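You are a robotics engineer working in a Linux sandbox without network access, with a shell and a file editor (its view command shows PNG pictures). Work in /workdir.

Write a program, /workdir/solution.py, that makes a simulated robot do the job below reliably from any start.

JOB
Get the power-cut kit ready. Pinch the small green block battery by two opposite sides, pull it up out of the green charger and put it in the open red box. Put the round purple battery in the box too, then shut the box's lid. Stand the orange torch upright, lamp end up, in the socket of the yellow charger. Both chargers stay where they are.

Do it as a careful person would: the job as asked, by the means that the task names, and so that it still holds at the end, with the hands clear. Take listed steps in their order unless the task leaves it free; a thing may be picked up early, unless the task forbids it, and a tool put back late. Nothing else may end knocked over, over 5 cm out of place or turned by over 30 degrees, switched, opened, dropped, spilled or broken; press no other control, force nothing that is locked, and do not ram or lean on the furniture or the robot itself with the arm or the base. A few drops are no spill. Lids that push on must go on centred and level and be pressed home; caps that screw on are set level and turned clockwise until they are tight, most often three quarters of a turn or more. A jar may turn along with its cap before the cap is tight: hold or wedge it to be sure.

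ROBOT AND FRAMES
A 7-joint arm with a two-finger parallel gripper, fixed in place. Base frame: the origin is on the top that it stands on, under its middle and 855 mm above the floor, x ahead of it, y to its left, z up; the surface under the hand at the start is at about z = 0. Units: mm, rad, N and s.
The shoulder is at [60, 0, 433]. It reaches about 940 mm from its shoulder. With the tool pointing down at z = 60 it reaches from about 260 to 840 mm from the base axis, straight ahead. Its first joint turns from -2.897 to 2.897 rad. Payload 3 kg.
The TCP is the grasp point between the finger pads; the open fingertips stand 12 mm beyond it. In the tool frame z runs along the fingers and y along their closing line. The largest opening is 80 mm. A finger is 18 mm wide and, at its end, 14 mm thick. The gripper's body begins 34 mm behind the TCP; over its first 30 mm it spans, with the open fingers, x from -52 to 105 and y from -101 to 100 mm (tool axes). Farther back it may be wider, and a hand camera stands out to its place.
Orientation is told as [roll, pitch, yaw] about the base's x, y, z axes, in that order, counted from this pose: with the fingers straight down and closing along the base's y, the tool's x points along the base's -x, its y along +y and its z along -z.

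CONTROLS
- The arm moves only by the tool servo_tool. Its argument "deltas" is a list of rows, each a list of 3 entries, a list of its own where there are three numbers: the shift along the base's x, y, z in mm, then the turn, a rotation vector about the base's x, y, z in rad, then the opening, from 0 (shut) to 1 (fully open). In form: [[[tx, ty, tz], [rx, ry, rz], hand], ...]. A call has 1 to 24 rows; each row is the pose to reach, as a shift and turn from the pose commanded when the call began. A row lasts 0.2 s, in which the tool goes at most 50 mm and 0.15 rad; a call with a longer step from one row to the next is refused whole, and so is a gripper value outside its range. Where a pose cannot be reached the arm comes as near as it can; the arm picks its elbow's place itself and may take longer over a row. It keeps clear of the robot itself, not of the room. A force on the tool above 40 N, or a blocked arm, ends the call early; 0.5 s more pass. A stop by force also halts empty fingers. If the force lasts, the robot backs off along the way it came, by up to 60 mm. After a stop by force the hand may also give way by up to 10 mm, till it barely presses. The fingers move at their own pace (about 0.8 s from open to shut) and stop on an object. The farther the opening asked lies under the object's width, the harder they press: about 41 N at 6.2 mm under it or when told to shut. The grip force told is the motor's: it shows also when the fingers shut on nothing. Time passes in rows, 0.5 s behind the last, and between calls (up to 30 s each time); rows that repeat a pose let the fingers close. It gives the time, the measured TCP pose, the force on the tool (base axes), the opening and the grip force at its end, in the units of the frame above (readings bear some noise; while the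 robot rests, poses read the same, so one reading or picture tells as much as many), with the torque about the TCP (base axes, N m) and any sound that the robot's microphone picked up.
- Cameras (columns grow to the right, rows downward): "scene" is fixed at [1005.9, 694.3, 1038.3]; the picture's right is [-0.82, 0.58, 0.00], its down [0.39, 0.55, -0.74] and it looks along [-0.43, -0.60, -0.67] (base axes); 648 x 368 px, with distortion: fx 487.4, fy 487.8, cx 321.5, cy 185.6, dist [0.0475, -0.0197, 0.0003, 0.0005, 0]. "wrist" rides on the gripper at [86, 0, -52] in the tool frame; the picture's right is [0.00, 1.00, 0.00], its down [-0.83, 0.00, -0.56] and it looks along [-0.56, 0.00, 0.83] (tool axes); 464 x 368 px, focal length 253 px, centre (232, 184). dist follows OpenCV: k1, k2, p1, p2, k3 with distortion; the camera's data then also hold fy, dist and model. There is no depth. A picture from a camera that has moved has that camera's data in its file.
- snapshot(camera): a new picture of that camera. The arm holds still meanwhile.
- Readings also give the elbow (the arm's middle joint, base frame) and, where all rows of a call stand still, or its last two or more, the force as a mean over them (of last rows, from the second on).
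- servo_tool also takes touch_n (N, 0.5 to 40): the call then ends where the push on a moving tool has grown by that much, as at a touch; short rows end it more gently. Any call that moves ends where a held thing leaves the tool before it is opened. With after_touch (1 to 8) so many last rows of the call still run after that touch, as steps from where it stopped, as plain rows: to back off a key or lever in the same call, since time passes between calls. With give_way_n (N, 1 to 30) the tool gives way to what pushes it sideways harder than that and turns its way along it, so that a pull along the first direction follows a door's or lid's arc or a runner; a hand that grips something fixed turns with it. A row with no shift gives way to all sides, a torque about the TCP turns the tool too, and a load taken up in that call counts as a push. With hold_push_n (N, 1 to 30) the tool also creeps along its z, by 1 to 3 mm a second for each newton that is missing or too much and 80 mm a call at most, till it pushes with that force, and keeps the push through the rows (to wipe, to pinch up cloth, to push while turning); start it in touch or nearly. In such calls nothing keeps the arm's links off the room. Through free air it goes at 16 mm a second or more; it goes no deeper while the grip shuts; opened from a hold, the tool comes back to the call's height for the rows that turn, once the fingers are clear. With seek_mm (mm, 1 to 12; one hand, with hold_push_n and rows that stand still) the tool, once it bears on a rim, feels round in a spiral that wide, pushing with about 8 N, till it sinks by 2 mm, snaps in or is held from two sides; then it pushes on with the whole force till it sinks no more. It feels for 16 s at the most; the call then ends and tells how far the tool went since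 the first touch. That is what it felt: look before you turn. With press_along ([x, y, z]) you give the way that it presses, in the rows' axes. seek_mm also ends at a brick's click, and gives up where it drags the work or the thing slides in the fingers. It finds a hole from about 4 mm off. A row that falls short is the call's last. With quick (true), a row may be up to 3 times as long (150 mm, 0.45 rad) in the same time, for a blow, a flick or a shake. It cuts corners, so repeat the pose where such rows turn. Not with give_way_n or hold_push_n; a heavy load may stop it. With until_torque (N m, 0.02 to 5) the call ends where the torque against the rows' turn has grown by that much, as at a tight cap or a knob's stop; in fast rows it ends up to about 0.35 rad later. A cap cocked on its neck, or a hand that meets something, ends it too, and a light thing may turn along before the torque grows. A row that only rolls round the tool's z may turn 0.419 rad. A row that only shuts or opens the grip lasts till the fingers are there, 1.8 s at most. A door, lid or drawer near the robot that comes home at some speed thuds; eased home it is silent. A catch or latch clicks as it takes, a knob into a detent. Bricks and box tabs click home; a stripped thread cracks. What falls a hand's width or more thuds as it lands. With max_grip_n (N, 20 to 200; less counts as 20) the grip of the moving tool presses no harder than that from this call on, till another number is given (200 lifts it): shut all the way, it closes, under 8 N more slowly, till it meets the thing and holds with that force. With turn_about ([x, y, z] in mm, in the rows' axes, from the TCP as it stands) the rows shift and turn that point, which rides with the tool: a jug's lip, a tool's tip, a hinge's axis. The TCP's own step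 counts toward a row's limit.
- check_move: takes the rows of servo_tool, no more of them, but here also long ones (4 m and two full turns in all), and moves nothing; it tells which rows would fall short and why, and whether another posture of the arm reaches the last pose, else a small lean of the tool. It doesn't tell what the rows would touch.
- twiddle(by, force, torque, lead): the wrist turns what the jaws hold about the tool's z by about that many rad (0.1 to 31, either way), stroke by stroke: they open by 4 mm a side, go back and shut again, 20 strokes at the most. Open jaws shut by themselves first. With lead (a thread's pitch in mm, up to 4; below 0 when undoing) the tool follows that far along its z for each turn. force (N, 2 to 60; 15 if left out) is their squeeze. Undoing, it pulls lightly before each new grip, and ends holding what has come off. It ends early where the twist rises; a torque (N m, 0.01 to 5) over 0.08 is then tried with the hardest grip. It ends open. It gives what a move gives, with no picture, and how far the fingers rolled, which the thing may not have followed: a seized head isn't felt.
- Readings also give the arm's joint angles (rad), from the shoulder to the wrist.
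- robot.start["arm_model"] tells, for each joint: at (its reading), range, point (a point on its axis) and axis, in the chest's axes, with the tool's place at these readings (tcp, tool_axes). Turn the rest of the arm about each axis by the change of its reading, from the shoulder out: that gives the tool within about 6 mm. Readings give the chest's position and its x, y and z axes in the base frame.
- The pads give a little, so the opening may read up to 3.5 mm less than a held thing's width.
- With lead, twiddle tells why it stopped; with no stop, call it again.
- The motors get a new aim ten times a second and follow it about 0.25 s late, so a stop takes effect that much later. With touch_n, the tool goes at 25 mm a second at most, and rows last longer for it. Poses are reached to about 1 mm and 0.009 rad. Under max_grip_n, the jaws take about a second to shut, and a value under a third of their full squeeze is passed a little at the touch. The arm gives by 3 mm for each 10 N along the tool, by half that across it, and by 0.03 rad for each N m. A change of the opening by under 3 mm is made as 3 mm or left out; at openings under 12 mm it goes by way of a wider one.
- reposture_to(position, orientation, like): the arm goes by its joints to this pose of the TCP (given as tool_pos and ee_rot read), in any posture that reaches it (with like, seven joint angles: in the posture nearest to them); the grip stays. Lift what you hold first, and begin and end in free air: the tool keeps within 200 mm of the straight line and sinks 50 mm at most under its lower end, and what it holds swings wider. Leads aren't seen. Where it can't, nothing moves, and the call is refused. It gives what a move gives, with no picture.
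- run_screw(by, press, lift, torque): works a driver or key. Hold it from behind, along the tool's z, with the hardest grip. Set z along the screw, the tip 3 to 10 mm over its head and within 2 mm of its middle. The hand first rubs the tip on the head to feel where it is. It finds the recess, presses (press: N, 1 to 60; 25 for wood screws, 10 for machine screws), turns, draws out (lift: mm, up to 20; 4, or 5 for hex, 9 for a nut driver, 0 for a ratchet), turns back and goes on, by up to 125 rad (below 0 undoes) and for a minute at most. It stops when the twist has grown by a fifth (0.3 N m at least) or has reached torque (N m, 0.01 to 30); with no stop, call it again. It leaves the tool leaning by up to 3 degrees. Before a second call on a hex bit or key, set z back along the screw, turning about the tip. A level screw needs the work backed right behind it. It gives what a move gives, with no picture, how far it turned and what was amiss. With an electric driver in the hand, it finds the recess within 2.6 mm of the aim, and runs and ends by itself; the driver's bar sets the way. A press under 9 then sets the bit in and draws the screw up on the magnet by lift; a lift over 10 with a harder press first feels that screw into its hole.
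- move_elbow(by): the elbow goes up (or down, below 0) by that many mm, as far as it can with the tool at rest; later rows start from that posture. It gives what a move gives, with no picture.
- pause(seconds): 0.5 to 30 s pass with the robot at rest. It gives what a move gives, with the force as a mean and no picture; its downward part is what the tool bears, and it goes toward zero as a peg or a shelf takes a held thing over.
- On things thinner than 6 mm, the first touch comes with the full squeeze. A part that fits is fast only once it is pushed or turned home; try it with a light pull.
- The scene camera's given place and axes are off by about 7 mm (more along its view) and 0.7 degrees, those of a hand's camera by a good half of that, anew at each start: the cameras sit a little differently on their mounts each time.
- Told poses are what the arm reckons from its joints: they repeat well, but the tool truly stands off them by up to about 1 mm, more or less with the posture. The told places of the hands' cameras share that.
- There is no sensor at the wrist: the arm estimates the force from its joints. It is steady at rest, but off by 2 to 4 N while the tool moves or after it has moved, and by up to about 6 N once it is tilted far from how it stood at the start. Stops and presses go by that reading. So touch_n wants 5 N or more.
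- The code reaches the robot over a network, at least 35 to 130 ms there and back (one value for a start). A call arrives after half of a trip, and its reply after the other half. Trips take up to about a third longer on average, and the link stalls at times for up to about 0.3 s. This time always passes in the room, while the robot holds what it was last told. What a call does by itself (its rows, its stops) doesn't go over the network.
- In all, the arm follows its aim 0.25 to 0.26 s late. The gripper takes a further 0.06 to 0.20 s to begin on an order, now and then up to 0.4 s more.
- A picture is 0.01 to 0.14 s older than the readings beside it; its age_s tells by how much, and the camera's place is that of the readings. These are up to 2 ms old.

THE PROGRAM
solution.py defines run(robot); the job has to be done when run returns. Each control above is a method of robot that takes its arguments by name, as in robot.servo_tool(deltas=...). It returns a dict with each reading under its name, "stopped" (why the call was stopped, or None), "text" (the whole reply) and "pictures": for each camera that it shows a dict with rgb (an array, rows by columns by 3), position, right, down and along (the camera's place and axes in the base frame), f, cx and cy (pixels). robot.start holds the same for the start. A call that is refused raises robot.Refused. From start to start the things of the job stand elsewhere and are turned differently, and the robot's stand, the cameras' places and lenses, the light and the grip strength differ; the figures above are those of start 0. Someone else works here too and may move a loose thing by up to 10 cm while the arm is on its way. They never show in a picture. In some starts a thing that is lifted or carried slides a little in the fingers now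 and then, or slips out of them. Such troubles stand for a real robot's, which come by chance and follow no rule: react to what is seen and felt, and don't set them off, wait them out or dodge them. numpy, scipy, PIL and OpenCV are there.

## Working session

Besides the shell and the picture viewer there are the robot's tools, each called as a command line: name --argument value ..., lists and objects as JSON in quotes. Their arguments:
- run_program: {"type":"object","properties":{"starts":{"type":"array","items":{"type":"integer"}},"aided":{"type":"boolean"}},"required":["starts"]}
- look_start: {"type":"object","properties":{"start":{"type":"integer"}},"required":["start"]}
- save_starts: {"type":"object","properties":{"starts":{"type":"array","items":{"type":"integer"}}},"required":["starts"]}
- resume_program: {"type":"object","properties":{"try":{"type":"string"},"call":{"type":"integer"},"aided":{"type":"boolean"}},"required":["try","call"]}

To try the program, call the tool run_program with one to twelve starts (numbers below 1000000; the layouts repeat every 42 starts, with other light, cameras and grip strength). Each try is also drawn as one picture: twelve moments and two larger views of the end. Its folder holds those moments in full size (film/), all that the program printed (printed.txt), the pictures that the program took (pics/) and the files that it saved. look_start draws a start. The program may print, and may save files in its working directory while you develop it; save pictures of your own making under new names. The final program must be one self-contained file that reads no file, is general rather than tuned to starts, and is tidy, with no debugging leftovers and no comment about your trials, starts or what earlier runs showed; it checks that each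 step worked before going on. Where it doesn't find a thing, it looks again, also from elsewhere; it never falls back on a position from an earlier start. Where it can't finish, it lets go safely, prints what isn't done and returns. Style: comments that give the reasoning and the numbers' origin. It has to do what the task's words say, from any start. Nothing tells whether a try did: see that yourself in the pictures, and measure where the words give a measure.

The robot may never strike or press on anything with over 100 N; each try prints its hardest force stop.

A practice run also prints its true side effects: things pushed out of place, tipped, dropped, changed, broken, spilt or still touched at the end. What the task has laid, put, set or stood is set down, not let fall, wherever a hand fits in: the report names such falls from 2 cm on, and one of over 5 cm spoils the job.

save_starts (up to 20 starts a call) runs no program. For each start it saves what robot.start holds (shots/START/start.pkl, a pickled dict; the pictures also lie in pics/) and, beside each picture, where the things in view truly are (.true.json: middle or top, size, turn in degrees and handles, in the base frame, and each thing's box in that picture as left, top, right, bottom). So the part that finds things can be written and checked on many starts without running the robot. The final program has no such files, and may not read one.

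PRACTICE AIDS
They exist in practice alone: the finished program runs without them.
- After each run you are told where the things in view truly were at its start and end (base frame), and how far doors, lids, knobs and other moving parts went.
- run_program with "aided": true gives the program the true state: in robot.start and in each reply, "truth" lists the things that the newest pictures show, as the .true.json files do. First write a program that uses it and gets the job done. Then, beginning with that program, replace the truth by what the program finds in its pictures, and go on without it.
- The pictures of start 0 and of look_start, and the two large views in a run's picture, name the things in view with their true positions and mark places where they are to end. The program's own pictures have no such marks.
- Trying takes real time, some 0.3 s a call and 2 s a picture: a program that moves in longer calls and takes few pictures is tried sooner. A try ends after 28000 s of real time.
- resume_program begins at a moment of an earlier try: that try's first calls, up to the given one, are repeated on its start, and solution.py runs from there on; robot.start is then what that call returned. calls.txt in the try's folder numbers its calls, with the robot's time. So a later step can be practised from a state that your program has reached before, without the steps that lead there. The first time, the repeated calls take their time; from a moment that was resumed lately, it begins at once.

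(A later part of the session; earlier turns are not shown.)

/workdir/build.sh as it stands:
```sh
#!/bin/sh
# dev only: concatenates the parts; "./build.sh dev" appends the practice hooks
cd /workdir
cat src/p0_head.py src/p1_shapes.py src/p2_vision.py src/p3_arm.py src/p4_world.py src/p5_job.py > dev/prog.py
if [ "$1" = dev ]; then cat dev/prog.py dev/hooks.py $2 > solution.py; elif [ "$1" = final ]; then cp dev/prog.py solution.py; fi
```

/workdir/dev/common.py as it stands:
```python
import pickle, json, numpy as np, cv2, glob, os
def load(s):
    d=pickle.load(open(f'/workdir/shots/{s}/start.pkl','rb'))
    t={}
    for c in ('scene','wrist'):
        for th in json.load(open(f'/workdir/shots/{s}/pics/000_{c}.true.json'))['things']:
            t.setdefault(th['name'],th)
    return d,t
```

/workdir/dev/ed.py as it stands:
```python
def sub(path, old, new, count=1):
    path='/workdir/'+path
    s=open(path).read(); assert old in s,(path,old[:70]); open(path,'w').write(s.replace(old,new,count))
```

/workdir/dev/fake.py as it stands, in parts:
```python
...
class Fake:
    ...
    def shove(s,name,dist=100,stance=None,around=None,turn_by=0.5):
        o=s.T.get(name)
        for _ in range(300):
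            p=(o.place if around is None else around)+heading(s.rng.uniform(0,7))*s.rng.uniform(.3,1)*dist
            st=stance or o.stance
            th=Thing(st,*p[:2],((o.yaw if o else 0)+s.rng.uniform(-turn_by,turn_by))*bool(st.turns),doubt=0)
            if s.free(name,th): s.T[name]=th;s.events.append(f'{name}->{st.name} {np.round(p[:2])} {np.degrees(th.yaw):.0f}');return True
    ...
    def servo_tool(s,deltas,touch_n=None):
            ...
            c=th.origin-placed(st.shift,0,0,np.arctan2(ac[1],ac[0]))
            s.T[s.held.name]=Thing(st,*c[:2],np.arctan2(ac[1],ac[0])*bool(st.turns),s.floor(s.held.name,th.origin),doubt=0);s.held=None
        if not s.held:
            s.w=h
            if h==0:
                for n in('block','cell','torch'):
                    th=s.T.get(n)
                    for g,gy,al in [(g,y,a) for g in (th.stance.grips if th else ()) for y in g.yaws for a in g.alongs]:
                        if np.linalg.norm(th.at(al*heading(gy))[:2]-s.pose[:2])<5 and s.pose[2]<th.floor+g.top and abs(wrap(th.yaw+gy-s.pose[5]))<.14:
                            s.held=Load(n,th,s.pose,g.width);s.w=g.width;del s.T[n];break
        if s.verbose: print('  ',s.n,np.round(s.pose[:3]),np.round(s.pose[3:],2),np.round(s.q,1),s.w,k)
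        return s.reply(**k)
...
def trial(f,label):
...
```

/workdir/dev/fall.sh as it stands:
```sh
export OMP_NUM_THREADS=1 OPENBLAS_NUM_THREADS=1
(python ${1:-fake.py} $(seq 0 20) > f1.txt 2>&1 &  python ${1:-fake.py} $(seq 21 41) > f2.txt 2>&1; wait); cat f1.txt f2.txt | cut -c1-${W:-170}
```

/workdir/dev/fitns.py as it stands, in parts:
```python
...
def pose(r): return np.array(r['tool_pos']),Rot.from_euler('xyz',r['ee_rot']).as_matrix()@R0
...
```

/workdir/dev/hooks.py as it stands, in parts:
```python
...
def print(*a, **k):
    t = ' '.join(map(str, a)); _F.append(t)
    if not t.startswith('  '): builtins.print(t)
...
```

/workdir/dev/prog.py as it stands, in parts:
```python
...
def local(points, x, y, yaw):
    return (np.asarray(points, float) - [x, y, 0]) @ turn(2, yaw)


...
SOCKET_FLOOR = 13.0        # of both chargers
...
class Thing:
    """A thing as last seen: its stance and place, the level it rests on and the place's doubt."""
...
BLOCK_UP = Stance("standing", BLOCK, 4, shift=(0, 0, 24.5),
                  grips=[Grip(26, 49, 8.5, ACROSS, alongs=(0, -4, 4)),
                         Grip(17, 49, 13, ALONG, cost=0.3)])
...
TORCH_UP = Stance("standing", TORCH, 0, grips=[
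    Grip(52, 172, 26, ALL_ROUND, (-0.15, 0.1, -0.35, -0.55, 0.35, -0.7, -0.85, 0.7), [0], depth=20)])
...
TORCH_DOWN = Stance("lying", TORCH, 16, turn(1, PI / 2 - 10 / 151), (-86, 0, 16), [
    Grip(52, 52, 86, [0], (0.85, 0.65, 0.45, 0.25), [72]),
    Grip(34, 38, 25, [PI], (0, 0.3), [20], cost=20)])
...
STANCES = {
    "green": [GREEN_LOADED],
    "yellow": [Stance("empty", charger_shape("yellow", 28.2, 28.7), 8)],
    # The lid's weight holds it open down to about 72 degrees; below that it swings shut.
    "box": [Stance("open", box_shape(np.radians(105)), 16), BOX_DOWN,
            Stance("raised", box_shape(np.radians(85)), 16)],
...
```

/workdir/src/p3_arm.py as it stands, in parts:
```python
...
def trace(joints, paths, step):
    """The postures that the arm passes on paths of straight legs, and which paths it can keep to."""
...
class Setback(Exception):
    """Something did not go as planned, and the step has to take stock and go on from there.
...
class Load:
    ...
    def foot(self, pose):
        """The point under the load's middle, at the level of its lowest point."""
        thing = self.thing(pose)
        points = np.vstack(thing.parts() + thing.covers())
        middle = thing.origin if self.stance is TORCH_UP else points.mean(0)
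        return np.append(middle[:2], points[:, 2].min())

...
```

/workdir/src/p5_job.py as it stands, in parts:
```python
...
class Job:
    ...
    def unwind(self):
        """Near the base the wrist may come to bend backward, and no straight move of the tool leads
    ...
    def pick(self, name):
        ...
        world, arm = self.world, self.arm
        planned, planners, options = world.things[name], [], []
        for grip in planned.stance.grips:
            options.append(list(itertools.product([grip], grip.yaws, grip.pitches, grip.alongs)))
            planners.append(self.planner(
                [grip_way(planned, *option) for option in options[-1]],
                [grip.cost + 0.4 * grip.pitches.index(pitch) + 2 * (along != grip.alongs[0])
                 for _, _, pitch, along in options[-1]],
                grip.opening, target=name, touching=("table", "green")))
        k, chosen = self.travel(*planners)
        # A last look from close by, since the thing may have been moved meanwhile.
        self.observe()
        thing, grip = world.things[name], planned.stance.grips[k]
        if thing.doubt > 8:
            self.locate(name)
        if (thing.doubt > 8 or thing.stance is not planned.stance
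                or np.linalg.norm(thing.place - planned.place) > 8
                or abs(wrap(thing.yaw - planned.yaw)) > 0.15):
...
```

run_program --starts '[35,15,8,26,29,32]' --aided true

```text
start 35: the program ran to its end; ended at 251 s after 167 calls; force stops 0; side effects: none; picture: runs/014_start35/film.png
truly, at the start (base frame, mm): charged spare battery middle [220.0, 550.0, 38.0], turned -90.0 degrees; lunch box middle [50.0, 404.0, 22.0], turned 176.0 degrees; torch battery middle [141.0, 687.0, 16.0], turned -102.0 degrees; second lunch box lid middle [42.0, 292.0, 110.0], turned to 105.0 degrees (shut 0.0, open 105.0); orange torch middle [7.0, 615.0, 86.0], turned -112.0 degrees; torch charger cradle top [220.0, 790.0, 13.0], turned -90.0 degrees; spares cabinet bulbs drawer middle [293.0, 520.0, 375.0], slid to 0.0 (shut 0.0, open 120.0); spares cabinet plugs drawer middle [293.0, 520.0, 443.0], slid to 0.0 (shut 0.0, open 120.0); spares cabinet glides drawer middle [293.0, 520.0, 511.0], slid to 0.0 (shut 0.0, open 120.0); spares cabinet found keys drawer middle [293.0, 294.0, 443.0], slid to 0.0 (shut 0.0, open 120.0); spares cabinet pen cells drawer middle [293.0, 520.0, 579.0], slid to 0.0 (shut 0.0, open 120.0); battery charger plug middle [388.0, 470.0, 125.0], turned -90.0 degrees; battery charger middle [203.0, 550.0, 17.0], turned -90.0 degrees; spares cabinet odd bits drawer middle [293.0, 181.0, 375.0], slid to 0.0 (shut 0.0, open 120.0); battery charger cord middle [332.0, 498.0, 22.0]; torch charger plug middle [388.0, 710.0, 125.0], turned -90.0 degrees
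truly, at the end (base frame, mm): lunch box middle [50.0, 404.0, 22.0], turned 176.0 degrees; second lunch box lid middle [50.0, 407.0, 67.0], turned to -0.0 degrees (shut 0.0, open 105.0); orange torch middle [220.0, 791.0, 99.0], turned 88.0 degrees; torch charger cradle top [220.0, 790.0, 13.0], turned -90.0 degrees; spares cabinet tape drawer middle [293.0, 407.0, 375.0], slid to 0.0 (shut 0.0, open 120.0); spares cabinet bulbs drawer middle [293.0, 520.0, 375.0], slid to 0.0 (shut 0.0, open 120.0); spares cabinet hooks drawer middle [293.0, 407.0, 443.0], slid to 0.0 (shut 0.0, open 120.0); spares cabinet plugs drawer middle [293.0, 520.0, 443.0], slid to 0.0 (shut 0.0, open 120.0); spares cabinet washers drawer middle [293.0, 294.0, 375.0], slid to 0.0 (shut 0.0, open 120.0); spares cabinet found keys drawer middle [293.0, 294.0, 443.0], slid to 0.0 (shut 0.0, open 120.0); battery charger middle [203.0, 550.0, 17.0], turned -90.0 degrees; spares cabinet knobs drawer middle [293.0, 407.0, 511.0], slid to -0.0 (shut 0.0, open 120.0); spares cabinet glides drawer middle [293.0, 520.0, 511.0], slid to 0.0 (shut 0.0, open 120.0); spares cabinet valve caps drawer middle [293.0, 294.0, 511.0], slid to 0.0 (shut 0.0, open 120.0); spares cabinet odd bits drawer middle [293.0, 181.0, 375.0], slid to 0.0 (shut 0.0, open 120.0); spares cabinet pen cells drawer middle [293.0, 520.0, 579.0], slid to 0.0 (shut 0.0, open 120.0)
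truly, parts that move: second lunch box lid turns from 0 (shut) to 105 (open) degrees: 105 at the start, -0 to 105 on the way, -0 at the end; spares cabinet bulbs drawer slides from 0 (shut) to 120 (open) mm: 0 at the start, 0 to 0 on the way, 0 at the end; spares cabinet plugs drawer slides from 0 (shut) to 120 (open) mm: 0 at the start, 0 to 0 on the way, 0 at the end; spares cabinet glides drawer slides from 0 (shut) to 120 (open) mm: 0 at the start, 0 to 0 on the way, 0 at the end; spares cabinet found keys drawer slides from 0 (shut) to 120 (open) mm: 0 at the start, 0 to 0 on the way, 0 at the end; spares cabinet pen cells drawer slides from 0 (shut) to 120 (open) mm: 0 at the start, 0 to 0 on the way, 0 at the end; spares cabinet odd bits drawer slides from 0 (shut) to 120 (open) mm: 0 at the start, 0 to 0 on the way, 0 at the end; spares cabinet tape drawer slides from 0 (shut) to 120 (open) mm: 0 at the start, 0 to 0 on the way, 0 at the end
the torch in its charger: the torch has slid in the fingers
the torch in its charger: the torch has slipped out of the fingers
Done.
cpu 22

start 15: the program ran to its end; ended at 197 s after 135 calls; force stops 0; side effects: none; picture: runs/014_start15/film.png
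truly, at the start (base frame, mm): charged spare battery middle [600.0, -220.0, 38.0], turned 180.0 degrees; lunch box middle [465.0, -41.0, 22.0], turned 151.0 degrees; torch battery middle [735.0, -180.0, 16.0], turned 15.0 degrees; second lunch box lid middle [411.0, -139.0, 110.0], turned to 105.0 degrees (shut 0.0, open 105.0); orange torch middle [897.0, 100.0, 86.0], turned -121.0 degrees; torch charger cradle top [840.0, -220.0, 13.0], turned 180.0 degrees; spares cabinet found keys drawer middle [343.0, -293.0, 443.0], slid to 0.0 (shut 0.0, open 120.0); spares cabinet washers drawer middle [343.0, -293.0, 375.0], slid to 0.0 (shut 0.0, open 120.0); spares cabinet valve caps drawer middle [343.0, -293.0, 511.0], slid to 0.0 (shut 0.0, open 120.0); spares cabinet to mend drawer middle [230.0, -293.0, 443.0], slid to 0.0 (shut 0.0, open 120.0); spares cabinet odd bits drawer middle [230.0, -293.0, 375.0], slid to 0.0 (shut 0.0, open 120.0); spares cabinet hose parts drawer middle [230.0, -293.0, 511.0], slid to 0.0 (shut 0.0, open 120.0); spares cabinet hooks drawer middle [456.0, -293.0, 443.0], slid to 0.0 (shut 0.0, open 120.0); spares cabinet tape drawer middle [456.0, -293.0, 375.0], slid to 0.0 (shut 0.0, open 120.0); spares cabinet knobs drawer middle [456.0, -293.0, 511.0], slid to -0.0 (shut 0.0, open 120.0); spares cabinet plugs drawer middle [569.0, -293.0, 443.0], slid to 0.0 (shut 0.0, open 120.0)
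truly, at the end (base frame, mm): lunch box middle [465.0, -42.0, 22.0], turned 151.0 degrees; second lunch box lid middle [466.0, -40.0, 67.0], turned to -0.0 degrees (shut 0.0, open 105.0); orange torch middle [841.0, -221.0, 99.0], turned -150.0 degrees; torch charger cradle top [840.0, -220.0, 13.0], turned 180.0 degrees; spares cabinet tape drawer middle [456.0, -293.0, 375.0], slid to 0.0 (shut 0.0, open 120.0); spares cabinet hooks drawer middle [456.0, -293.0, 443.0], slid to 0.0 (shut 0.0, open 120.0); spares cabinet washers drawer middle [343.0, -293.0, 375.0], slid to 0.0 (shut 0.0, open 120.0); battery charger middle [600.0, -203.0, 17.0], turned 180.0 degrees; spares cabinet found keys drawer middle [343.0, -293.0, 443.0], slid to 0.0 (shut 0.0, open 120.0); spares cabinet valve caps drawer middle [343.0, -293.0, 511.0], slid to 0.0 (shut 0.0, open 120.0); battery charger plug middle [520.0, -388.0, 125.0], turned 180.0 degrees; spares cabinet odd bits drawer middle [230.0, -293.0, 375.0], slid to 0.0 (shut 0.0, open 120.0); battery charger cord middle [548.0, -332.0, 22.0]; spares cabinet to mend drawer middle [230.0, -293.0, 443.0], slid to 0.0 (shut 0.0, open 120.0); spares cabinet hose parts drawer middle [230.0, -293.0, 511.0], slid to 0.0 (shut 0.0, open 120.0)
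truly, parts that move: second lunch box lid turns from 0 (shut) to 105 (open) degrees: 105 at the start, -0 to 105 on the way, -0 at the end; spares cabinet found keys drawer slides from 0 (shut) to 120 (open) mm: 0 at the start, 0 to 0 on the way, 0 at the end; spares cabinet washers drawer slides from 0 (shut) to 120 (open) mm: 0 at the start, 0 to 0 on the way, 0 at the end; spares cabinet valve caps drawer slides from 0 (shut) to 120 (open) mm: 0 at the start, 0 to 0 on the way, 0 at the end; spares cabinet to mend drawer slides from 0 (shut) to 120 (open) mm: 0 at the start, 0 to 0 on the way, 0 at the end; spares cabinet odd bits drawer slides from 0 (shut) to 120 (open) mm: 0 at the start, 0 to 0 on the way, 0 at the end; spares cabinet hose parts drawer slides from 0 (shut) to 120 (open) mm: 0 at the start, 0 to 0 on the way, 0 at the end; spares cabinet hooks drawer slides from 0 (shut) to 120 (open) mm: 0 at the start, 0 to 0 on the way, 0 at the end
the round battery in the box: the cell has slipped out of the fingers
Done.
cpu 19

start 8: the program ran to its end; ended at 251 s after 153 calls; force stops 0; side effects: none; picture: runs/014_start8/film.png
truly, at the start (base frame, mm): charged spare battery middle [550.0, -220.0, 38.0], turned 180.0 degrees; lunch box middle [462.0, 39.0, 22.0], turned -70.0 degrees; torch battery middle [614.0, -36.0, 16.0], turned -44.0 degrees; second lunch box lid middle [567.0, 77.0, 110.0], turned to 105.0 degrees (shut 0.0, open 105.0); orange torch middle [809.0, 69.0, 86.0], turned 11.0 degrees; torch charger cradle top [790.0, -220.0, 13.0], turned 180.0 degrees; spares cabinet tape drawer middle [406.0, -293.0, 375.0], slid to 0.0 (shut 0.0, open 120.0); spares cabinet hooks drawer middle [406.0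, -293.0, 443.0], slid to 0.0 (shut 0.0, open 120.0); spares cabinet bulbs drawer middle [519.0, -293.0, 375.0], slid to 0.0 (shut 0.0, open 120.0); spares cabinet plugs drawer middle [519.0, -293.0, 443.0], slid to 0.0 (shut 0.0, open 120.0); spares cabinet knobs drawer middle [406.0, -293.0, 511.0], slid to -0.0 (shut 0.0, open 120.0); spares cabinet glides drawer middle [519.0, -293.0, 511.0], slid to 0.0 (shut 0.0, open 120.0); spares cabinet found keys drawer middle [293.0, -293.0, 443.0], slid to 0.0 (shut 0.0, open 120.0); spares cabinet valve caps drawer middle [293.0, -293.0, 511.0], slid to 0.0 (shut 0.0, open 120.0); spares cabinet torch cells drawer middle [406.0, -293.0, 579.0], slid to 0.0 (shut 0.0, open 120.0); spares cabinet pen cells drawer middle [519.0, -293.0, 579.0], slid to 0.0 (shut 0.0, open 120.0)
truly, at the end (base frame, mm): lunch box middle [423.0, 25.0, 22.0], turned -70.0 degrees; second lunch box lid middle [420.0, 24.0, 67.0], turned to -0.0 degrees (shut 0.0, open 105.0); orange torch middle [791.0, -220.0, 99.0], turned -34.0 degrees; torch charger cradle top [790.0, -220.0, 13.0], turned -180.0 degrees; spares cabinet bulbs drawer middle [519.0, -293.0, 375.0], slid to 0.0 (shut 0.0, open 120.0); spares cabinet plugs drawer middle [519.0, -293.0, 443.0], slid to 0.0 (shut 0.0, open 120.0); spares cabinet hooks drawer middle [406.0, -293.0, 443.0], slid to 0.0 (shut 0.0, open 120.0); battery charger middle [550.0, -203.0, 17.0], turned 180.0 degrees; spares cabinet glides drawer middle [519.0, -293.0, 511.0], slid to 0.0 (shut 0.0, open 120.0); spares cabinet knobs drawer middle [406.0, -293.0, 511.0], slid to -0.0 (shut 0.0, open 120.0); spares cabinet found keys drawer middle [293.0, -293.0, 443.0], slid to 0.0 (shut 0.0, open 120.0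); spares cabinet valve caps drawer middle [293.0, -293.0, 511.0], slid to 0.0 (shut 0.0, open 120.0); spares cabinet pen cells drawer middle [519.0, -293.0, 579.0], slid to 0.0 (shut 0.0, open 120.0); spares cabinet torch cells drawer middle [406.0, -293.0, 579.0], slid to 0.0 (shut 0.0, open 120.0); spares cabinet odd bits drawer middle [180.0, -293.0, 375.0], slid to 0.0 (shut 0.0, open 120.0); battery charger plug middle [470.0, -388.0, 125.0], turned 180.0 degrees
truly, parts that move: second lunch box lid turns from 0 (shut) to 105 (open) degrees: 105 at the start, -0 to 105 on the way, -0 at the end; spares cabinet tape drawer slides from 0 (shut) to 120 (open) mm: 0 at the start, 0 to 0 on the way, 0 at the end; spares cabinet hooks drawer slides from 0 (shut) to 120 (open) mm: 0 at the start, 0 to 0 on the way, 0 at the end; spares cabinet bulbs drawer slides from 0 (shut) to 120 (open) mm: 0 at the start, 0 to 0 on the way, 0 at the end; spares cabinet plugs drawer slides from 0 (shut) to 120 (open) mm: 0 at the start, 0 to 0 on the way, 0 at the end; spares cabinet knobs drawer slides from 0 (shut) to 120 (open) mm: -0 at the start, -0 to -0 on the way, -0 at the end; spares cabinet glides drawer slides from 0 (shut) to 120 (open) mm: 0 at the start, 0 to 0 on the way, 0 at the end; spares cabinet found keys drawer slides from 0 (shut) to 120 (open) mm: 0 at the start, 0 to 0 on the way, 0 at the end
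the round battery in the box: the arm finds no free way
the round battery in the box: the arm finds no free way
Done.
cpu 25

start 26: the program ran to its end; ended at 243 s after 151 calls; force stops 0; side effects: none; picture: runs/014_start26/film.png
truly, at the start (base frame, mm): charged spare battery middle [600.0, -170.0, 38.0], turned -180.0 degrees; lunch box middle [492.0, 100.0, 22.0], turned -83.0 degrees; torch battery middle [819.0, -36.0, 16.0], turned -88.0 degrees; second lunch box lid middle [603.0, 114.0, 110.0], turned to 105.0 degrees (shut 0.0, open 105.0); orange torch middle [899.0, -23.0, 86.0], turned 24.0 degrees; torch charger cradle top [840.0, -170.0, 13.0], turned -180.0 degrees; spares cabinet bulbs drawer middle [570.0, -243.0, 375.0], slid to 0.0 (shut 0.0, open 120.0); spares cabinet plugs drawer middle [570.0, -243.0, 443.0], slid to 0.0 (shut 0.0, open 120.0); spares cabinet tape drawer middle [457.0, -243.0, 375.0], slid to 0.0 (shut 0.0, open 120.0); spares cabinet hooks drawer middle [457.0, -243.0, 443.0], slid to 0.0 (shut 0.0, open 120.0); battery charger middle [600.0, -153.0, 17.0], turned -180.0 degrees; torch charger middle [840.0, -153.0, 17.0], turned -180.0 degrees; torch charger plug middle [760.0, -338.0, 125.0], turned -180.0 degrees; spares cabinet washers drawer middle [344.0, -243.0, 375.0], slid to 0.0 (shut 0.0, open 120.0); battery charger plug middle [520.0, -338.0, 125.0], turned -180.0 degrees; torch charger cord middle [787.0, -285.0, 22.0]
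truly, at the end (base frame, mm): lunch box middle [493.0, 100.0, 22.0], turned -83.0 degrees; second lunch box lid middle [491.0, 100.0, 67.0], turned to -0.0 degrees (shut 0.0, open 105.0); orange torch middle [840.0, -172.0, 99.0], turned -54.0 degrees; torch charger cradle top [840.0, -170.0, 13.0], turned -180.0 degrees; spares cabinet bulbs drawer middle [570.0, -243.0, 375.0], slid to 0.0 (shut 0.0, open 120.0); spares cabinet tape drawer middle [457.0, -243.0, 375.0], slid to 0.0 (shut 0.0, open 120.0); spares cabinet plugs drawer middle [570.0, -243.0, 443.0], slid to 0.0 (shut 0.0, open 120.0); spares cabinet hooks drawer middle [457.0, -243.0, 443.0], slid to 0.0 (shut 0.0, open 120.0); battery charger middle [600.0, -153.0, 17.0], turned -180.0 degrees; spares cabinet washers drawer middle [344.0, -243.0, 375.0], slid to 0.0 (shut 0.0, open 120.0); spares cabinet found keys drawer middle [344.0, -243.0, 443.0], slid to 0.0 (shut 0.0, open 120.0); battery charger plug middle [520.0, -338.0, 125.0], turned -180.0 degrees; spares cabinet odd bits drawer middle [231.0, -243.0, 375.0], slid to 0.0 (shut 0.0, open 120.0); battery charger cord middle [548.0, -282.0, 22.0]
truly, parts that move: second lunch box lid turns from 0 (shut) to 105 (open) degrees: 105 at the start, -0 to 105 on the way, -0 at the end; spares cabinet bulbs drawer slides from 0 (shut) to 120 (open) mm: 0 at the start, 0 to 0 on the way, 0 at the end; spares cabinet plugs drawer slides from 0 (shut) to 120 (open) mm: 0 at the start, 0 to 0 on the way, 0 at the end; spares cabinet tape drawer slides from 0 (shut) to 120 (open) mm: 0 at the start, 0 to 0 on the way, 0 at the end; spares cabinet hooks drawer slides from 0 (shut) to 120 (open) mm: 0 at the start, 0 to 0 on the way, 0 at the end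; spares cabinet washers drawer slides from 0 (shut) to 120 (open) mm: 0 at the start, 0 to 0 on the way, 0 at the end; spares cabinet found keys drawer slides from 0 (shut) to 120 (open) mm: 0 at the start, 0 to 0 on the way, 0 at the end; spares cabinet odd bits drawer slides from 0 (shut) to 120 (open) mm: 0 at the start, 0 to 0 on the way, 0 at the end
the block battery in the box: the block has slipped out of the fingers
the block battery in the box: the block lies elsewhere than planned
the round battery in the box: the arm finds no free way
the round battery in the box: the torch has slipped out of the fingers
Done.
cpu 23

start 29: the program ran to its end; ended at 278 s after 173 calls; force stops 1, the hardest at 40 N; side effects: none; picture: runs/014_start29/film.png
truly, at the start (base frame, mm): charged spare battery middle [550.0, -170.0, 38.0], turned -180.0 degrees; lunch box middle [413.0, 110.0, 22.0], turned -44.0 degrees; torch battery middle [702.0, 38.0, 16.0], turned 55.0 degrees; second lunch box lid middle [491.0, 190.0, 110.0], turned to 105.0 degrees (shut 0.0, open 105.0); orange torch middle [682.0, -130.0, 86.0], turned -107.0 degrees; torch charger cradle top [790.0, -170.0, 13.0], turned -180.0 degrees
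truly, at the end (base frame, mm): lunch box middle [413.0, 110.0, 22.0], turned -44.0 degrees; second lunch box lid middle [412.0, 108.0, 67.0], turned to -0.0 degrees (shut 0.0, open 105.0); orange torch middle [792.0, -170.0, 99.0], turned -167.0 degrees; torch charger cradle top [791.0, -170.0, 13.0], turned -180.0 degrees; spares cabinet tape drawer middle [407.0, -243.0, 375.0], slid to 0.0 (shut 0.0, open 120.0); spares cabinet bulbs drawer middle [520.0, -243.0, 375.0], slid to 0.0 (shut 0.0, open 120.0); spares cabinet hooks drawer middle [407.0, -243.0, 443.0], slid to 0.0 (shut 0.0, open 120.0); battery charger middle [550.0, -153.0, 17.0], turned -180.0 degrees; spares cabinet plugs drawer middle [520.0, -243.0, 443.0], slid to 0.0 (shut 0.0, open 120.0); spares cabinet found keys drawer middle [294.0, -243.0, 443.0], slid to 0.0 (shut 0.0, open 120.0); spares cabinet glides drawer middle [520.0, -243.0, 511.0], slid to 0.0 (shut 0.0, open 120.0)
truly, parts that move: second lunch box lid turns from 0 (shut) to 105 (open) degrees: 105 at the start, -0 to 105 on the way, -0 at the end; spares cabinet bulbs drawer slides from 0 (shut) to 120 (open) mm: 0 at the start, 0 to 0 on the way, 0 at the end; spares cabinet tape drawer slides from 0 (shut) to 120 (open) mm: 0 at the start, 0 to 0 on the way, 0 at the end; spares cabinet plugs drawer slides from 0 (shut) to 120 (open) mm: 0 at the start, 0 to 0 on the way, 0 at the end; spares cabinet hooks drawer slides from 0 (shut) to 120 (open) mm: 0 at the start, 0 to 0 on the way, 0 at the end; spares cabinet glides drawer slides from 0 (shut) to 120 (open) mm: 0 at the start, 0 to 0 on the way, 0 at the end; spares cabinet washers drawer slides from 0 (shut) to 120 (open) mm: 0 at the start, 0 to 0 on the way,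 0 at the end; spares cabinet found keys drawer slides from 0 (shut) to 120 (open) mm: 0 at the start, 0 to 0 on the way, 0 at the end
the block battery in the box: the arm finds no free way
the round battery in the box: the cell lies elsewhere than planned
the round battery in the box: the arm finds no free way
Done.
cpu 33

start 32: the program ran to its end; ended at 211 s after 128 calls; force stops 1, the hardest at 40 N; side effects: none; picture: runs/014_start32/film.png
truly, at the start (base frame, mm): charged spare battery middle [500.0, -220.0, 38.0], turned 180.0 degrees; lunch box middle [352.0, 47.0, 22.0], turned -78.0 degrees; torch battery middle [588.0, -125.0, 16.0], turned -178.0 degrees; second lunch box lid middle [461.0, 70.0, 110.0], turned to 105.0 degrees (shut 0.0, open 105.0); orange torch middle [697.0, 65.0, 86.0], turned 59.0 degrees; torch charger cradle top [740.0, -220.0, 13.0], turned 180.0 degrees; spares cabinet bulbs drawer middle [469.0, -293.0, 375.0], slid to 0.0 (shut 0.0, open 120.0); spares cabinet tape drawer middle [356.0, -293.0, 375.0], slid to 0.0 (shut 0.0, open 120.0); spares cabinet hooks drawer middle [356.0, -293.0, 443.0], slid to 0.0 (shut 0.0, open 120.0); spares cabinet glides drawer middle [469.0, -293.0, 511.0], slid to 0.0 (shut 0.0, open 120.0); spares cabinet knobs drawer middle [356.0, -293.0, 511.0], slid to -0.0 (shut 0.0, open 120.0); spares cabinet pen cells drawer middle [469.0, -293.0, 579.0], slid to 0.0 (shut 0.0, open 120.0); spares cabinet washers drawer middle [243.0, -293.0, 375.0], slid to 0.0 (shut 0.0, open 120.0); spares cabinet found keys drawer middle [243.0, -293.0, 443.0], slid to 0.0 (shut 0.0, open 120.0); spares cabinet torch cells drawer middle [356.0, -293.0, 579.0], slid to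 0.0 (shut 0.0, open 120.0); battery charger middle [500.0, -203.0, 17.0], turned 180.0 degrees
truly, at the end (base frame, mm): lunch box middle [352.0, 47.0, 22.0], turned -78.0 degrees; second lunch box lid middle [350.0, 46.0, 67.0], turned to -0.0 degrees (shut 0.0, open 105.0); orange torch middle [740.0, -219.0, 99.0], turned -31.0 degrees; torch charger cradle top [740.0, -220.0, 13.0], turned 180.0 degrees; spares cabinet tape drawer middle [356.0, -293.0, 375.0], slid to 0.0 (shut 0.0, open 120.0); spares cabinet bulbs drawer middle [469.0, -293.0, 375.0], slid to 0.0 (shut 0.0, open 120.0); spares cabinet hooks drawer middle [356.0, -293.0, 443.0], slid to 0.0 (shut 0.0, open 120.0); spares cabinet washers drawer middle [243.0, -293.0, 375.0], slid to 0.0 (shut 0.0, open 120.0); spares cabinet plugs drawer middle [469.0, -293.0, 443.0], slid to 0.0 (shut 0.0, open 120.0); battery charger middle [500.0, -203.0, 17.0], turned 180.0 degrees; spares cabinet found keys drawer middle [243.0, -293.0, 443.0], slid to 0.0 (shut 0.0, open 120.0); spares cabinet knobs drawer middle [356.0, -293.0, 511.0], slid to -0.0 (shut 0.0, open 120.0); spares cabinet glides drawer middle [469.0, -293.0, 511.0], slid to 0.0 (shut 0.0, open 120.0); spares cabinet valve caps drawer middle [243.0, -293.0, 511.0], slid to 0.0 (shut 0.0, open 120.0); spares cabinet odd bits drawer middle [130.0, -293.0, 375.0], slid to 0.0 (shut 0.0, open 120.0); battery charger plug middle [420.0, -388.0, 125.0], turned 180.0 degrees
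truly, parts that move: second lunch box lid turns from 0 (shut) to 105 (open) degrees: 105 at the start, -0 to 105 on the way, -0 at the end; spares cabinet bulbs drawer slides from 0 (shut) to 120 (open) mm: 0 at the start, 0 to 0 on the way, 0 at the end; spares cabinet tape drawer slides from 0 (shut) to 120 (open) mm: 0 at the start, 0 to 0 on the way, 0 at the end; spares cabinet hooks drawer slides from 0 (shut) to 120 (open) mm: 0 at the start, 0 to 0 on the way, 0 at the end; spares cabinet glides drawer slides from 0 (shut) to 120 (open) mm: 0 at the start, 0 to 0 on the way, 0 at the end; spares cabinet knobs drawer slides from 0 (shut) to 120 (open) mm: -0 at the start, -0 to -0 on the way, -0 at the end; spares cabinet pen cells drawer slides from 0 (shut) to 120 (open) mm: 0 at the start, 0 to 0 on the way, 0 at the end; spares cabinet washers drawer slides from 0 (shut) to 120 (open) mm: 0 at the start, 0 to 0 on the way, 0 at the end
Done.
cpu 18
```

```bash
cd /workdir
cat > dev/sm.py <<'E'
"""summary: true moves of things not in the hand, setbacks, where the batteries ended"""
import sys,re,pickle,numpy as np,glob
for pat in sys.argv[1:]:
  for d in sorted(glob.glob(f'/workdir/runs/{pat}*')):
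    out=[];n=0
    for l in open(d+'/trace.txt'):
        m=re.match(r'\s+\[(\d+)\]',l)
        if m: n=int(m[1])
        if l.startswith('the ') or l.startswith('Not') or 'Error' in l: out.append(f'<{n} '+l.strip().split(': ')[-1].replace('the ','')[:32]+'>')
        elif 'TRUE' in l:
            m=re.match(r'\s+TRUE (\w+) now \[(.*?)\] tilt (\S+)',l);out.append(f"{m[1][:2]}{','.join(x.rstrip('.') for x in m[2].split())}"+(f't{m[3]}' if m[3] not in '0123' else ''))
        elif 'BELIES' in l: out.append(f'B{n}:'+l.split()[1])
    print(d[14:],' '.join(out))
E
python dev/sm.py 013_start1 014
```

```text
013_start1 bl472,20,96 ce704,62,16t6 <50 cell lies elsewhere than planned> ce524,59,73t15 to788,-169,167 to791,-171,99
013_start12 bl545,150,96 <62 cell has slipped out of fingers> ce728,-128,16t48 ce490,121,75t50 <123 torch has slid in fingers> to841,-171,167
013_start14 bl462,20,96 ce669,-107,16 B51:purple <56 cell lies elsewhere than planned> ce444,87,69 ce447,85,20t9 to788,-221,166 to792,-220,99
013_start16 <25 arm finds no free way> to708,79,137 <44 arm finds no free way> bo471,-13,22 bl405,-6,96 ce501,6,69 to842,-218,167 to840,-221,99
013_start17 <35 block has slid in fingers> <48 block has slid in fingers> <61 block has slid in fingers> <75 block has slid in fingers> <88 block has slid in fingers> bl337,15,97 ce435,-14,68 <166 torch has slipped out of fingers> to1025,-202,-63t173 to1042,-185,-50t159 to1112,-112,-141t87 <195 torch is nowhere to be seen> <223 torch is nowhere to be seen> <250 torch is nowhere to be seen> <278 torch is nowhere to be seen> <306 torch is nowhere to be seen> <334 torch is nowhere to be seen> <362 torch is nowhere to be seen> <390 torch is nowhere to be seen> <418 torch is nowhere to be seen> <446 torch is nowhere to be seen> <474 torch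 is nowhere to be seen> <502 torch is nowhere to be seen> <530 torch is nowhere to be seen> <558 torch is nowhere to be seen> <586 torch is nowhere to be seen> <614 torch is nowhere to be seen> <642 torch is nowhere to be seen> <670 torch is nowhere to be seen> <698 torch is nowhere to be seen> <698 torch in its charger, hand clear>
014_start15 bl486,-72,96 <60 cell has slipped out of fingers> ce709,-162,16t36 B61:green ce441,-22,68t32 to840,-221,167
014_start26 <35 block has slipped out of fingers> bl343,-24,13t90 <41 block lies elsewhere than planne> bl480,133,85t87 <64 arm finds no free way> <77 torch has slipped out of fingers> to821,94,87 to816,101,87 to819,97,86 ce480,71,68 to840,-168,167 to840,-172,99
014_start29 <24 arm finds no free way> to658,-32,136 bl430,81,96 <76 cell lies elsewhere than planned> <85 arm finds no free way> ce706,132,34 ce382,129,69t9 to790,-169,167
014_start32 bl334,76,96 ce349,17,68 to740,-222,167
014_start35 bl119,410,96 ce24,410,66t10 <117 torch has slid in fingers> <133 torch has slipped out of fingers> to40,642,86 to221,789,168
014_start8 bl462,7,96 <48 arm finds no free way> bl422,-7,29 bo422,25,22 <71 arm finds no free way> ce655,-85,34 ce651,-78,16t26 ce388,76,74t30 to790,-219,167
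```

```bash
cd /workdir/dev && cat > fake2.py <<'E'
"""fake with random shoves and slips"""
from fake import *
import traceback,os
SEED=int(os.environ.get('SEED',0))
class Rough(Fake):
    def __init__(s,start,verbose=False):
        s.slips=3;s.rows=0
        super().__init__(start,seed=1000*SEED+start,verbose=verbose)
        s.when={n:s.rng.integers(150,700) for n in s.rng.choice(['cell','torch','box','cell','torch'],2)}
    def on_row(s):
        s.rows+=1
        for n,w in list(s.when.items()):
            th=s.T.get(n)
            if th and s.rows>w and np.linalg.norm(s.pose[:3]-th.place)>260:
                del s.when[n]
                if th.floor==0 and not(n=='box' and any(o.floor==4.5 for o in s.T.values())): s.shove(n,turn_by=0.3)
        if s.held and s.slips and s.rng.random()<1/70:
            s.slips-=1;n=s.held.name;foot=s.held.foot(s.pose);st=STANCES[n];st=st[0] if s.rng.random()<.5 else st[s.rng.integers(len(st))]
            b=s.T['box'];lp=local(foot,b.x,b.y,b.yaw)
            if n=='torch' and np.linalg.norm(foot[:2]-s.T['yellow'].place[:2])<4: s.T[n]=Thing(TORCH_UP,*foot[:2],0,13.,0);s.events.append('torch->socket')
            elif n=='block' and np.linalg.norm(foot[:2]-s.T['green'].place[:2])<4: g=s.T['green'];s.T[n]=Thing(BLOCK_UP,g.x,g.y,g.yaw,13.,0);s.events.append('block->slot')
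            elif n!='torch' and (np.abs(lp[:2])<[75,38]).all(): s.T[n]=Thing(st,*foot[:2],s.rng.uniform(0,7)*bool(st.turns),4.5,0);s.events.append(n+'->box')
            elif not s.shove(n,110 if st is TORCH_DOWN else 60,st,foot,3.1) and not s.shove(n,170,st,foot,3.1): return
            s.held=None;s.w=0;return 'the held thing left the tool'
if __name__=='__main__':
    for k in [int(a) for a in sys.argv[1:] if a!='v']:
        try: trial(Rough(k,'v' in sys.argv),k)
        except SystemExit: print('^',k)
        except Exception: print(k,'CRASH',traceback.format_exc()[-600:])
E
(W=330 timeout 570 sh fall.sh fake2.py > fall.out 2>&1); cat f1.txt f2.txt | cut -c1-330
```

```text
0 BAD 336s 300c 108p sw4 dev12 cpu34  ['block->flat [ 491. -183.] -97', 'cell->lying [ 686. -102.] 40', 'torch->standing [ 711. -194.] 0'] block has slipped out of fingers | fingers did not close on block | in box, lid shut, torch in its charger, hand clear
1 OK  173s 136c 56p sw2 dev7 cpu13  ['cell->lying [801.  23.] -101', 'cell->lying [538. -34.] -132'] cell has slipped out of fingers
2 OK  165s 122c 52p sw3 dev9 cpu13  ['block->box', 'cell->lying [598. -62.] -70', 'cell->box', 'torch->standing [724.  91.] 0'] block has slipped out of fingers | cell has slipped out of fingers
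3 OK  203s 156c 66p sw3 dev9 cpu14  ['block->on edge [533. -60.] 30', 'torch->standing [867.  -1.] -0', 'torch->standing [814.  12.] -0', 'torch->standing [872. -84.] -0'] block has slipped out of fingers | torch has slipped out of fingers
4 OK  203s 141c 52p sw7 dev13 cpu14  ['cell->lying [685.  75.] -48', 'torch->standing [ 706. -135.] -0'] cell has slipped out of fingers
5 OK  191s 139c 56p sw1 dev6 cpu31  ['block->flat [425. -49.] -94', 'cell->lying [694.  70.] -4', 'block->box', 'cell->lying [723. 112.] 59'] block has slipped out of fingers | held thing left tool | cell has slipped out of fingers
21 BAD 324s 284c 108p sw0 dev0 cpu34  ['block->standing [ 522. -125.] 47', 'block->flat [ 564. -129.] 58', 'torch->standing [776.  83.] -0', 'cell->lying [ 746. -117.] 238'] block has slipped out of fingers | fingers did not close on block | in box, lid shut, torch in its charger, hand clear
22 OK  188s 122c 46p sw3 dev2 cpu13  ['torch->standing [843. -37.] -0'] 
23 OK  184s 129c 52p sw4 dev14 cpu14 [('unreached', 76)] ['block->on edge [ 494. -176.] -121'] block has slipped out of fingers
24 OK  163s 118c 46p sw3 dev10 cpu12  ['torch->standing [888. -33.] 0'] 
25 OK  188s 148c 62p sw1 dev7 cpu13  ['block->slot', 'cell->lying [607. -31.] 33', 'cell->lying [624. -65.] -125', 'torch->standing [ 810. -120.] -0'] block has slipped out of fingers | cell has slipped out of fingers | torch has slipped out of fingers
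26 OK  212s 161c 64p sw6 dev16 cpu15  ['torch->standing [859.   6.] 0', 'aside:torch', 'cell->lying [811.  -5.] 44', 'torch->standing [821.  99.] -0'] NOWAY | torch has slipped out of fingers | cell has slipped out of fingers
27 OK  161s 133c 58p sw4 dev12 cpu14  ['block->slot', 'block->box', 'block->box'] block has slipped out of fingers | NOWAY
28 OK  154s 113c 46p sw1 dev1 cpu16   
29 OK  246s 171c 66p sw2 dev3 cpu23  ['aside:torch', 'cell->lying [542.  42.] 63', 'torch->standing [633. -55.] -0', 'cell->box', 'cell->box'] NOWAY | cell has slipped out of fingers | held thing left tool
30 OK  205s 143c 56p sw3 dev15 cpu21 [('unreached', 96)] ['aside:cell', 'torch->standing [632.  33.] 0', 'cell->box'] NOWAY | cell has slipped out of fingers
31 OK  240s 172c 66p sw8 dev9 cpu49  ['torch->standing [737.  -8.] -0', 'cell->lying [ 791. -131.] 20', 'aside:torch', 'cell->lying [ 847. -100.] -11', 'draw[-0. -1.]', 'cell->box'] cell has slipped out of fingers | NOWAY
32 BAD 524s 373c 112p sw14 dev9 cpu33  ['block->standing [ 430. -127.] -120', 'block->box', 'cell->lying [ 626. -114.] -104', 'torch->standing [743.  62.] 0'] block has slipped out of fingers | fingers did not close on block | in box, lid shut, torch in its charger, hand clear
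33 BAD 216s 178c 86p sw6 dev12 cpu61  ['aside:torch', 'block->box', 'torch->standing [714. 103.] -0', 'cell->lying [503.  -9.] -36'] NOWAY | block has slipped out of fingers | cell has slipped out of fingers | NOWAY | in box, lid shut, torch in its charger, hand clear
34 BAD 315s 287c 108p sw1 dev5 cpu31  ['block->flat [ 482. -175.] -74', 'cell->lying [706. -61.] 14'] block has slipped out of fingers | fingers did not close on block | in box, lid shut, torch in its charger, hand clear
35 OK  222s 162c 62p sw5 dev11 cpu13  ['block->slot', 'block->slot', 'torch->standing [ 58. 596.] -0', 'torch->standing [165. 691.] 0'] block has slipped out of fingers | torch has slipped out of fingers
36 OK  222s 156c 60p sw5 dev11 cpu21  ['block->box', 'cell->lying [ 665. -209.] 55', 'torch->standing [665. 109.] -0', 'cell->lying [ 630. -242.] 141'] block has slipped out of fingers | cell has slipped out of fingers
37 OK  171s 127c 54p sw0 dev0 cpu19  ['aside:torch', 'torch->standing [797.  47.] -0'] NOWAY | torch has slipped out of fingers
38 OK  271s 197c 80p sw2 dev15 cpu53 [('unreached', 67)] ['block->box', 'torch->standing [692.  24.] 0', 'cell->lying [636. -67.] 62', 'aside:torch', 'torch->lying [670. 106.] -45', 'aside:torch'] block has slipped out of fingers | NOWAY | cell has slipped out of fingers | NOWAY | torch has slipped out of fingers | torch lay on 
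39 OK  200s 143c 58p sw5 dev17 cpu23  ['aside:torch', 'block->standing [ 631. -115.] 55', 'block->box', 'torch->standing [742.  46.] -0', 'cell->box'] NOWAY | block has slipped out of fingers | held thing left tool | cell has slipped out of fingers
40 OK  149s 108c 46p sw1 dev1 cpu11   
41 OK  150s 109c 46p sw2 dev7 cpu13   
```

```bash
cd /workdir/dev && pkill -f fake2.py; (timeout 100 python -u fake2.py 6 v > o6.txt 2>&1 &); timeout 100 python -u fake2.py 34 v 2>&1 | cut -c1-150 | sed -n '18,42p'; sleep 45; wc -l o6.txt; tail -12 o6.txt | cut -c1-200
```

```text
   34 [ 501. -143.  105.] [0.   0.5  0.73] [ 0.3  0.6 -0.5  2.3 -0.2  0.7 -0.7] 0.0 {'stopped': 'the held thing left the tool'}
the block battery in the box: the block has slipped out of the fingers
   37 [ 501. -143.  105.] [0.   0.5  0.73] [ 0.3  0.6 -0.5  2.3 -0.2  0.7 -0.7] 44.0 {}
   38 [ 479. -165.   51.] [0.   0.3  1.84] [ 0.2  0.8 -0.6  2.4 -0.7 -0.2 -1.3] 44.0 {}
   41 [ 479. -165.   51.] [0.   0.3  1.84] [ 0.2  0.8 -0.6  2.4 -0.7 -0.2 -1.3] 44.0 {}
   42 [ 482. -175.   17.] [0.   0.3  1.84] [ 0.2  0.9 -0.5  2.4 -0.7 -0.2 -1.3] 44.0 {}
   43 [ 482. -175.   17.] [0.   0.3  1.84] [ 0.2  0.9 -0.5  2.4 -0.7 -0.2 -1.3] 0.0 {}
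   44 [ 482. -175.   17.] [0.   0.3  1.84] [ 0.2  0.9 -0.5  2.4 -0.7 -0.2 -1.3] 44.0 {}
   45 [ 479. -165.   51.] [0.   0.3  1.84] [ 0.2  0.8 -0.6  2.4 -0.7 -0.2 -1.3] 44.0 {}
the block battery in the box: the fingers did not close on the block
   46 [ 482. -132.  217.] [0.   0.59 1.57] [ 1.   0.4 -1.2  2.6 -0.7  0.4 -1. ] 44.0 {}
   49 [ 479. -165.   51.] [0.   0.3  1.84] [ 0.2  0.8 -0.6  2.4 -0.7 -0.2 -1.4] 44.0 {}
   52 [ 479. -165.   51.] [0.   0.3  1.84] [ 0.2  0.8 -0.6  2.4 -0.7 -0.2 -1.4] 44.0 {}
   53 [ 482. -175.   17.] [0.   0.3  1.84] [ 0.2  0.9 -0.5  2.4 -0.7 -0.2 -1.4] 44.0 {}
   54 [ 482. -175.   17.] [0.   0.3  1.84] [ 0.2  0.9 -0.5  2.4 -0.7 -0.2 -1.4] 0.0 {}
   55 [ 482. -175.   17.] [0.   0.3  1.84] [ 0.2  0.9 -0.5  2.4 -0.7 -0.2 -1.4] 44.0 {}
   56 [ 479. -165.   51.] [0.   0.3  1.84] [ 0.2  0.8 -0.6  2.4 -0.7 -0.2 -1.4] 44.0 {}
the block battery in the box: the fingers did not close on the block
   57 [ 482. -132.  217.] [0.   0.59 1.57] [ 1.1  0.4 -1.2  2.6 -0.7  0.4 -1.1] 44.0 {}
   60 [ 479. -165.   51.] [0.   0.3  1.84] [ 0.2  0.8 -0.6  2.4 -0.7 -0.2 -1.4] 44.0 {}
   63 [ 479. -165.   51.] [0.   0.3  1.84] [ 0.2  0.8 -0.6  2.4 -0.7 -0.2 -1.4] 44.0 {}
   64 [ 482. -175.   17.] [0.   0.3  1.84] [ 0.2  0.9 -0.5  2.4 -0.6 -0.2 -1.4] 44.0 {}
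   65 [ 482. -175.   17.] [0.   0.3  1.84] [ 0.2  0.9 -0.5  2.4 -0.6 -0.2 -1.4] 0.0 {}
   66 [ 482. -175.   17.] [0.   0.3  1.84] [ 0.2  0.9 -0.5  2.4 -0.6 -0.2 -1.4] 44.0 {}
   67 [ 479. -165.   51.] [0.   0.3  1.84] [ 0.2  0.8 -0.6  2.4 -0.7 -0.2 -1.4] 44.0 {}
31 o6.txt
   34 [ 600. -170.  102.] [0.   0.5  1.57] [ 0.3  0.8 -0.5  2.1 -0.5  0.3 -1.2] 26 {}
   37 [ 586. -154.  103.] [0.   0.5  1.45] [ 0.3  0.7 -0.5  2.2 -0.4  0.4 -1.1] 0.0 {'stopped': 'the held thing left the tool'}
the block battery in the box: the block has slipped out of the fingers
the block battery in the box: the arm finds no free way
   40 [ 586. -154.  103.] [0.   0.5  1.45] [ 0.3  0.7 -0.5  2.2 -0.4  0.4 -1.1] 80.0 {}
   41 [736. -49. 228.] [ 0.   -0.15  0.79] [ 0.   0.6 -0.1  1.8  0.3  0.7 -1.1] 80.0 {}
   42 [736. -49. 203.] [ 0.   -0.15  0.79] [ 0.   0.6 -0.1  1.8  0.3  0.6 -1.1] 80.0 {}
   45 [736. -49. 203.] [ 0.   -0.15  0.79] [ 0.   0.6 -0.1  1.8  0.3  0.6 -1.1] 80.0 {}
   46 [741. -44. 152.] [ 0.   -0.15  0.79] [ 0.   0.8 -0.1  1.7  0.3  0.6 -1.1] 80.0 {}
   47 [741. -44. 152.] [ 0.   -0.15  0.79] [ 0.   0.8 -0.1  1.7  0.3  0.6 -1.1] 52 {}
   48 [741. -44. 174.] [ 0.   -0.15  0.79] [ 0.   0.7 -0.1  1.7  0.3  0.6 -1.1] 0.0 {'stopped': 'the held thing left the tool'}
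the block battery in the box: the torch has slipped out of the fingers
```

```bash
cd /workdir/dev && sed -i 's/s.pose\[2\]<th.floor+g.top and/s.pose[2]<th.floor+g.top+6 and/' fake.py && timeout 100 python -u -c "
import faulthandler,sys;faulthandler.dump_traceback_later(40,exit=True)
sys.argv=['x']
from fake2 import *
trial(Rough(6,True),6)" 2>&1 | tail -22 | cut -c1-170
```

```text
   32 [ 600. -170.   52.] [0.   0.5  1.57] [ 0.3  0.9 -0.5  2.1 -0.5  0.2 -1.2] 44.0 {}
   33 [ 600. -170.   52.] [0.   0.5  1.57] [ 0.3  0.9 -0.5  2.1 -0.5  0.2 -1.2] 26 {}
   34 [ 600. -170.  102.] [0.   0.5  1.57] [ 0.3  0.8 -0.5  2.1 -0.5  0.3 -1.2] 26 {}
   37 [ 586. -154.  103.] [0.   0.5  1.45] [ 0.3  0.7 -0.5  2.2 -0.4  0.4 -1.1] 0.0 {'stopped': 'the held thing left the tool'}
the block battery in the box: the block has slipped out of the fingers
Timeout (0:00:40)!
Thread 0x00007ff8d2e9f780 (most recent call first):
  File "/workdir/dev/prog.py", line 673 in corner
  File "/workdir/dev/prog.py", line 675 in gaps
  File "/workdir/dev/prog.py", line 878 in room
  File "/workdir/dev/prog.py", line 898 in strain
  File "/workdir/dev/prog.py", line 935 in route
  File "/workdir/dev/prog.py", line 970 in choose
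  File "/workdir/dev/prog.py", line 987 in plan
  File "/workdir/dev/prog.py", line 1251 in travel
  File "/workdir/dev/prog.py", line 1389 in pick
  File "/workdir/dev/prog.py", line 1572 in stow
  File "/workdir/dev/prog.py", line 1712 in <lambda>
  File "/workdir/dev/prog.py", line 1685 in see_through
  File "/workdir/dev/prog.py", line 1718 in run
  File "/workdir/dev/fake.py", line 161 in trial
  File "<string>", line 5 in <module>
```

```bash
cd /workdir/dev && python - <<'E'
from ed import sub
sub('src/p5_job.py','''                grip.opening, target=name, touching=("table", "green")))''','''                grip.opening, target=name,
                touching=("green",) if planned.floor == SOCKET_FLOOR else ("table",)))''')
E
cd .. && ./build.sh && cd dev && DIAG=8 timeout 300 python -u fake2.py 6 v 2>&1 | tail -22 | cut -c1-170
```

```text
   37 [ 586. -154.  103.] [0.   0.5  1.45] [ 0.3  0.7 -0.5  2.2 -0.4  0.4 -1.1] 0.0 {'stopped': 'the held thing left the tool'}
the block battery in the box: the block has slipped out of the fingers
the block battery in the box: the arm finds no free way
from [ 586.4 -154.2  102.7    0.     0.5    1.5] q [ 0.3  0.7 -0.5  2.2 -0.4  0.4 -1.1] target block load None
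   [ 549.7 -195.    47.1    0.     0.3   -1.7] sw8 okTrue lee0.28@2 gap -10 ('green', [7, 0, 29, 3, 10])
   [ 549.7 -195.    47.1    0.     0.3   -1.7] sw7 okTrue lee0.44@2 gap -10 ('green', [7, 0, 29, 3, 10])
   [ 549.7 -195.    45.     0.     0.     1.5] sw8 okTrue lee0.73@6 gap -11 ('green', [7, 0, -34, -24, 14])
   [ 549.7 -195.    45.     0.     0.    -1.7] sw1 okTrue lee0.73@2 gap -11 ('green', [7, 0, 34, -24, 14])
   [ 549.7 -195.    45.     0.     0.    -1.7] sw0 okTrue lee0.69@2 gap -11 ('green', [7, 0, 34, -24, 14])
   [ 549.7 -195.    45.     0.     0.    -1.7] sw5 okTrue lee0.65@2 gap -11 ('green', [7, 0, 34, -24, 14])
   [ 549.7 -195.    45.     0.     0.    -1.7] sw6 okTrue lee0.56@2 gap -11 ('green', [7, 0, 34, -24, 14])
   [ 549.7 -195.    45.     0.     0.    -1.7] sw7 okTrue lee0.43@2 gap -11 ('green', [7, 0, 34, -24, 14])
from [ 586.4 -154.2  102.7    0.     0.5    1.5] q [ 0.3  0.7 -0.5  2.2 -0.4  0.4 -1.1] target block load None
   [ 544.4 -188.3   47.1    0.     0.3   -0.1] sw0 okTrue lee0.71@2 gap -4 ('cabinet', [5, -88, 0, -38, 50])
   [ 544.4 -188.3   47.1    0.     0.3   -0.1] sw6 okTrue lee0.59@2 gap -4 ('cabinet', [5, -88, 0, -38, 50])
   [ 544.4 -188.3   47.1    0.     0.3   -0.1] sw7 okTrue lee0.49@2 gap -4 ('cabinet', [5, -88, 0, -38, 50])
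   [ 544.4 -188.3   47.1    0.     0.3   -0.1] sw8 okTrue lee0.35@2 gap -4 ('cabinet', [5, -88, 0, -38, 50])
   [ 544.4 -188.3   47.1    0.     0.3   -0.1] sw5 okTrue lee0.67@2 gap -4 ('cabinet', [5, -88, 0, -38, 50])
   [ 544.4 -188.3   47.7    0.    -0.4    3. ] sw8 okTrue lee0.05@7 gap -5 ('cabinet', [3, -82, 0, 160, 60])
   [ 550.3 -189.    47.1    0.     0.3   -0.1] sw6 okTrue lee0.58@2 gap -7 ('green', [7, 0, 46, -24, 14])
   [ 550.3 -189.    47.1    0.     0.3   -0.1] sw7 okTrue lee0.48@2 gap -7 ('green', [7, 0, 46, -24, 14])
^ 6
```

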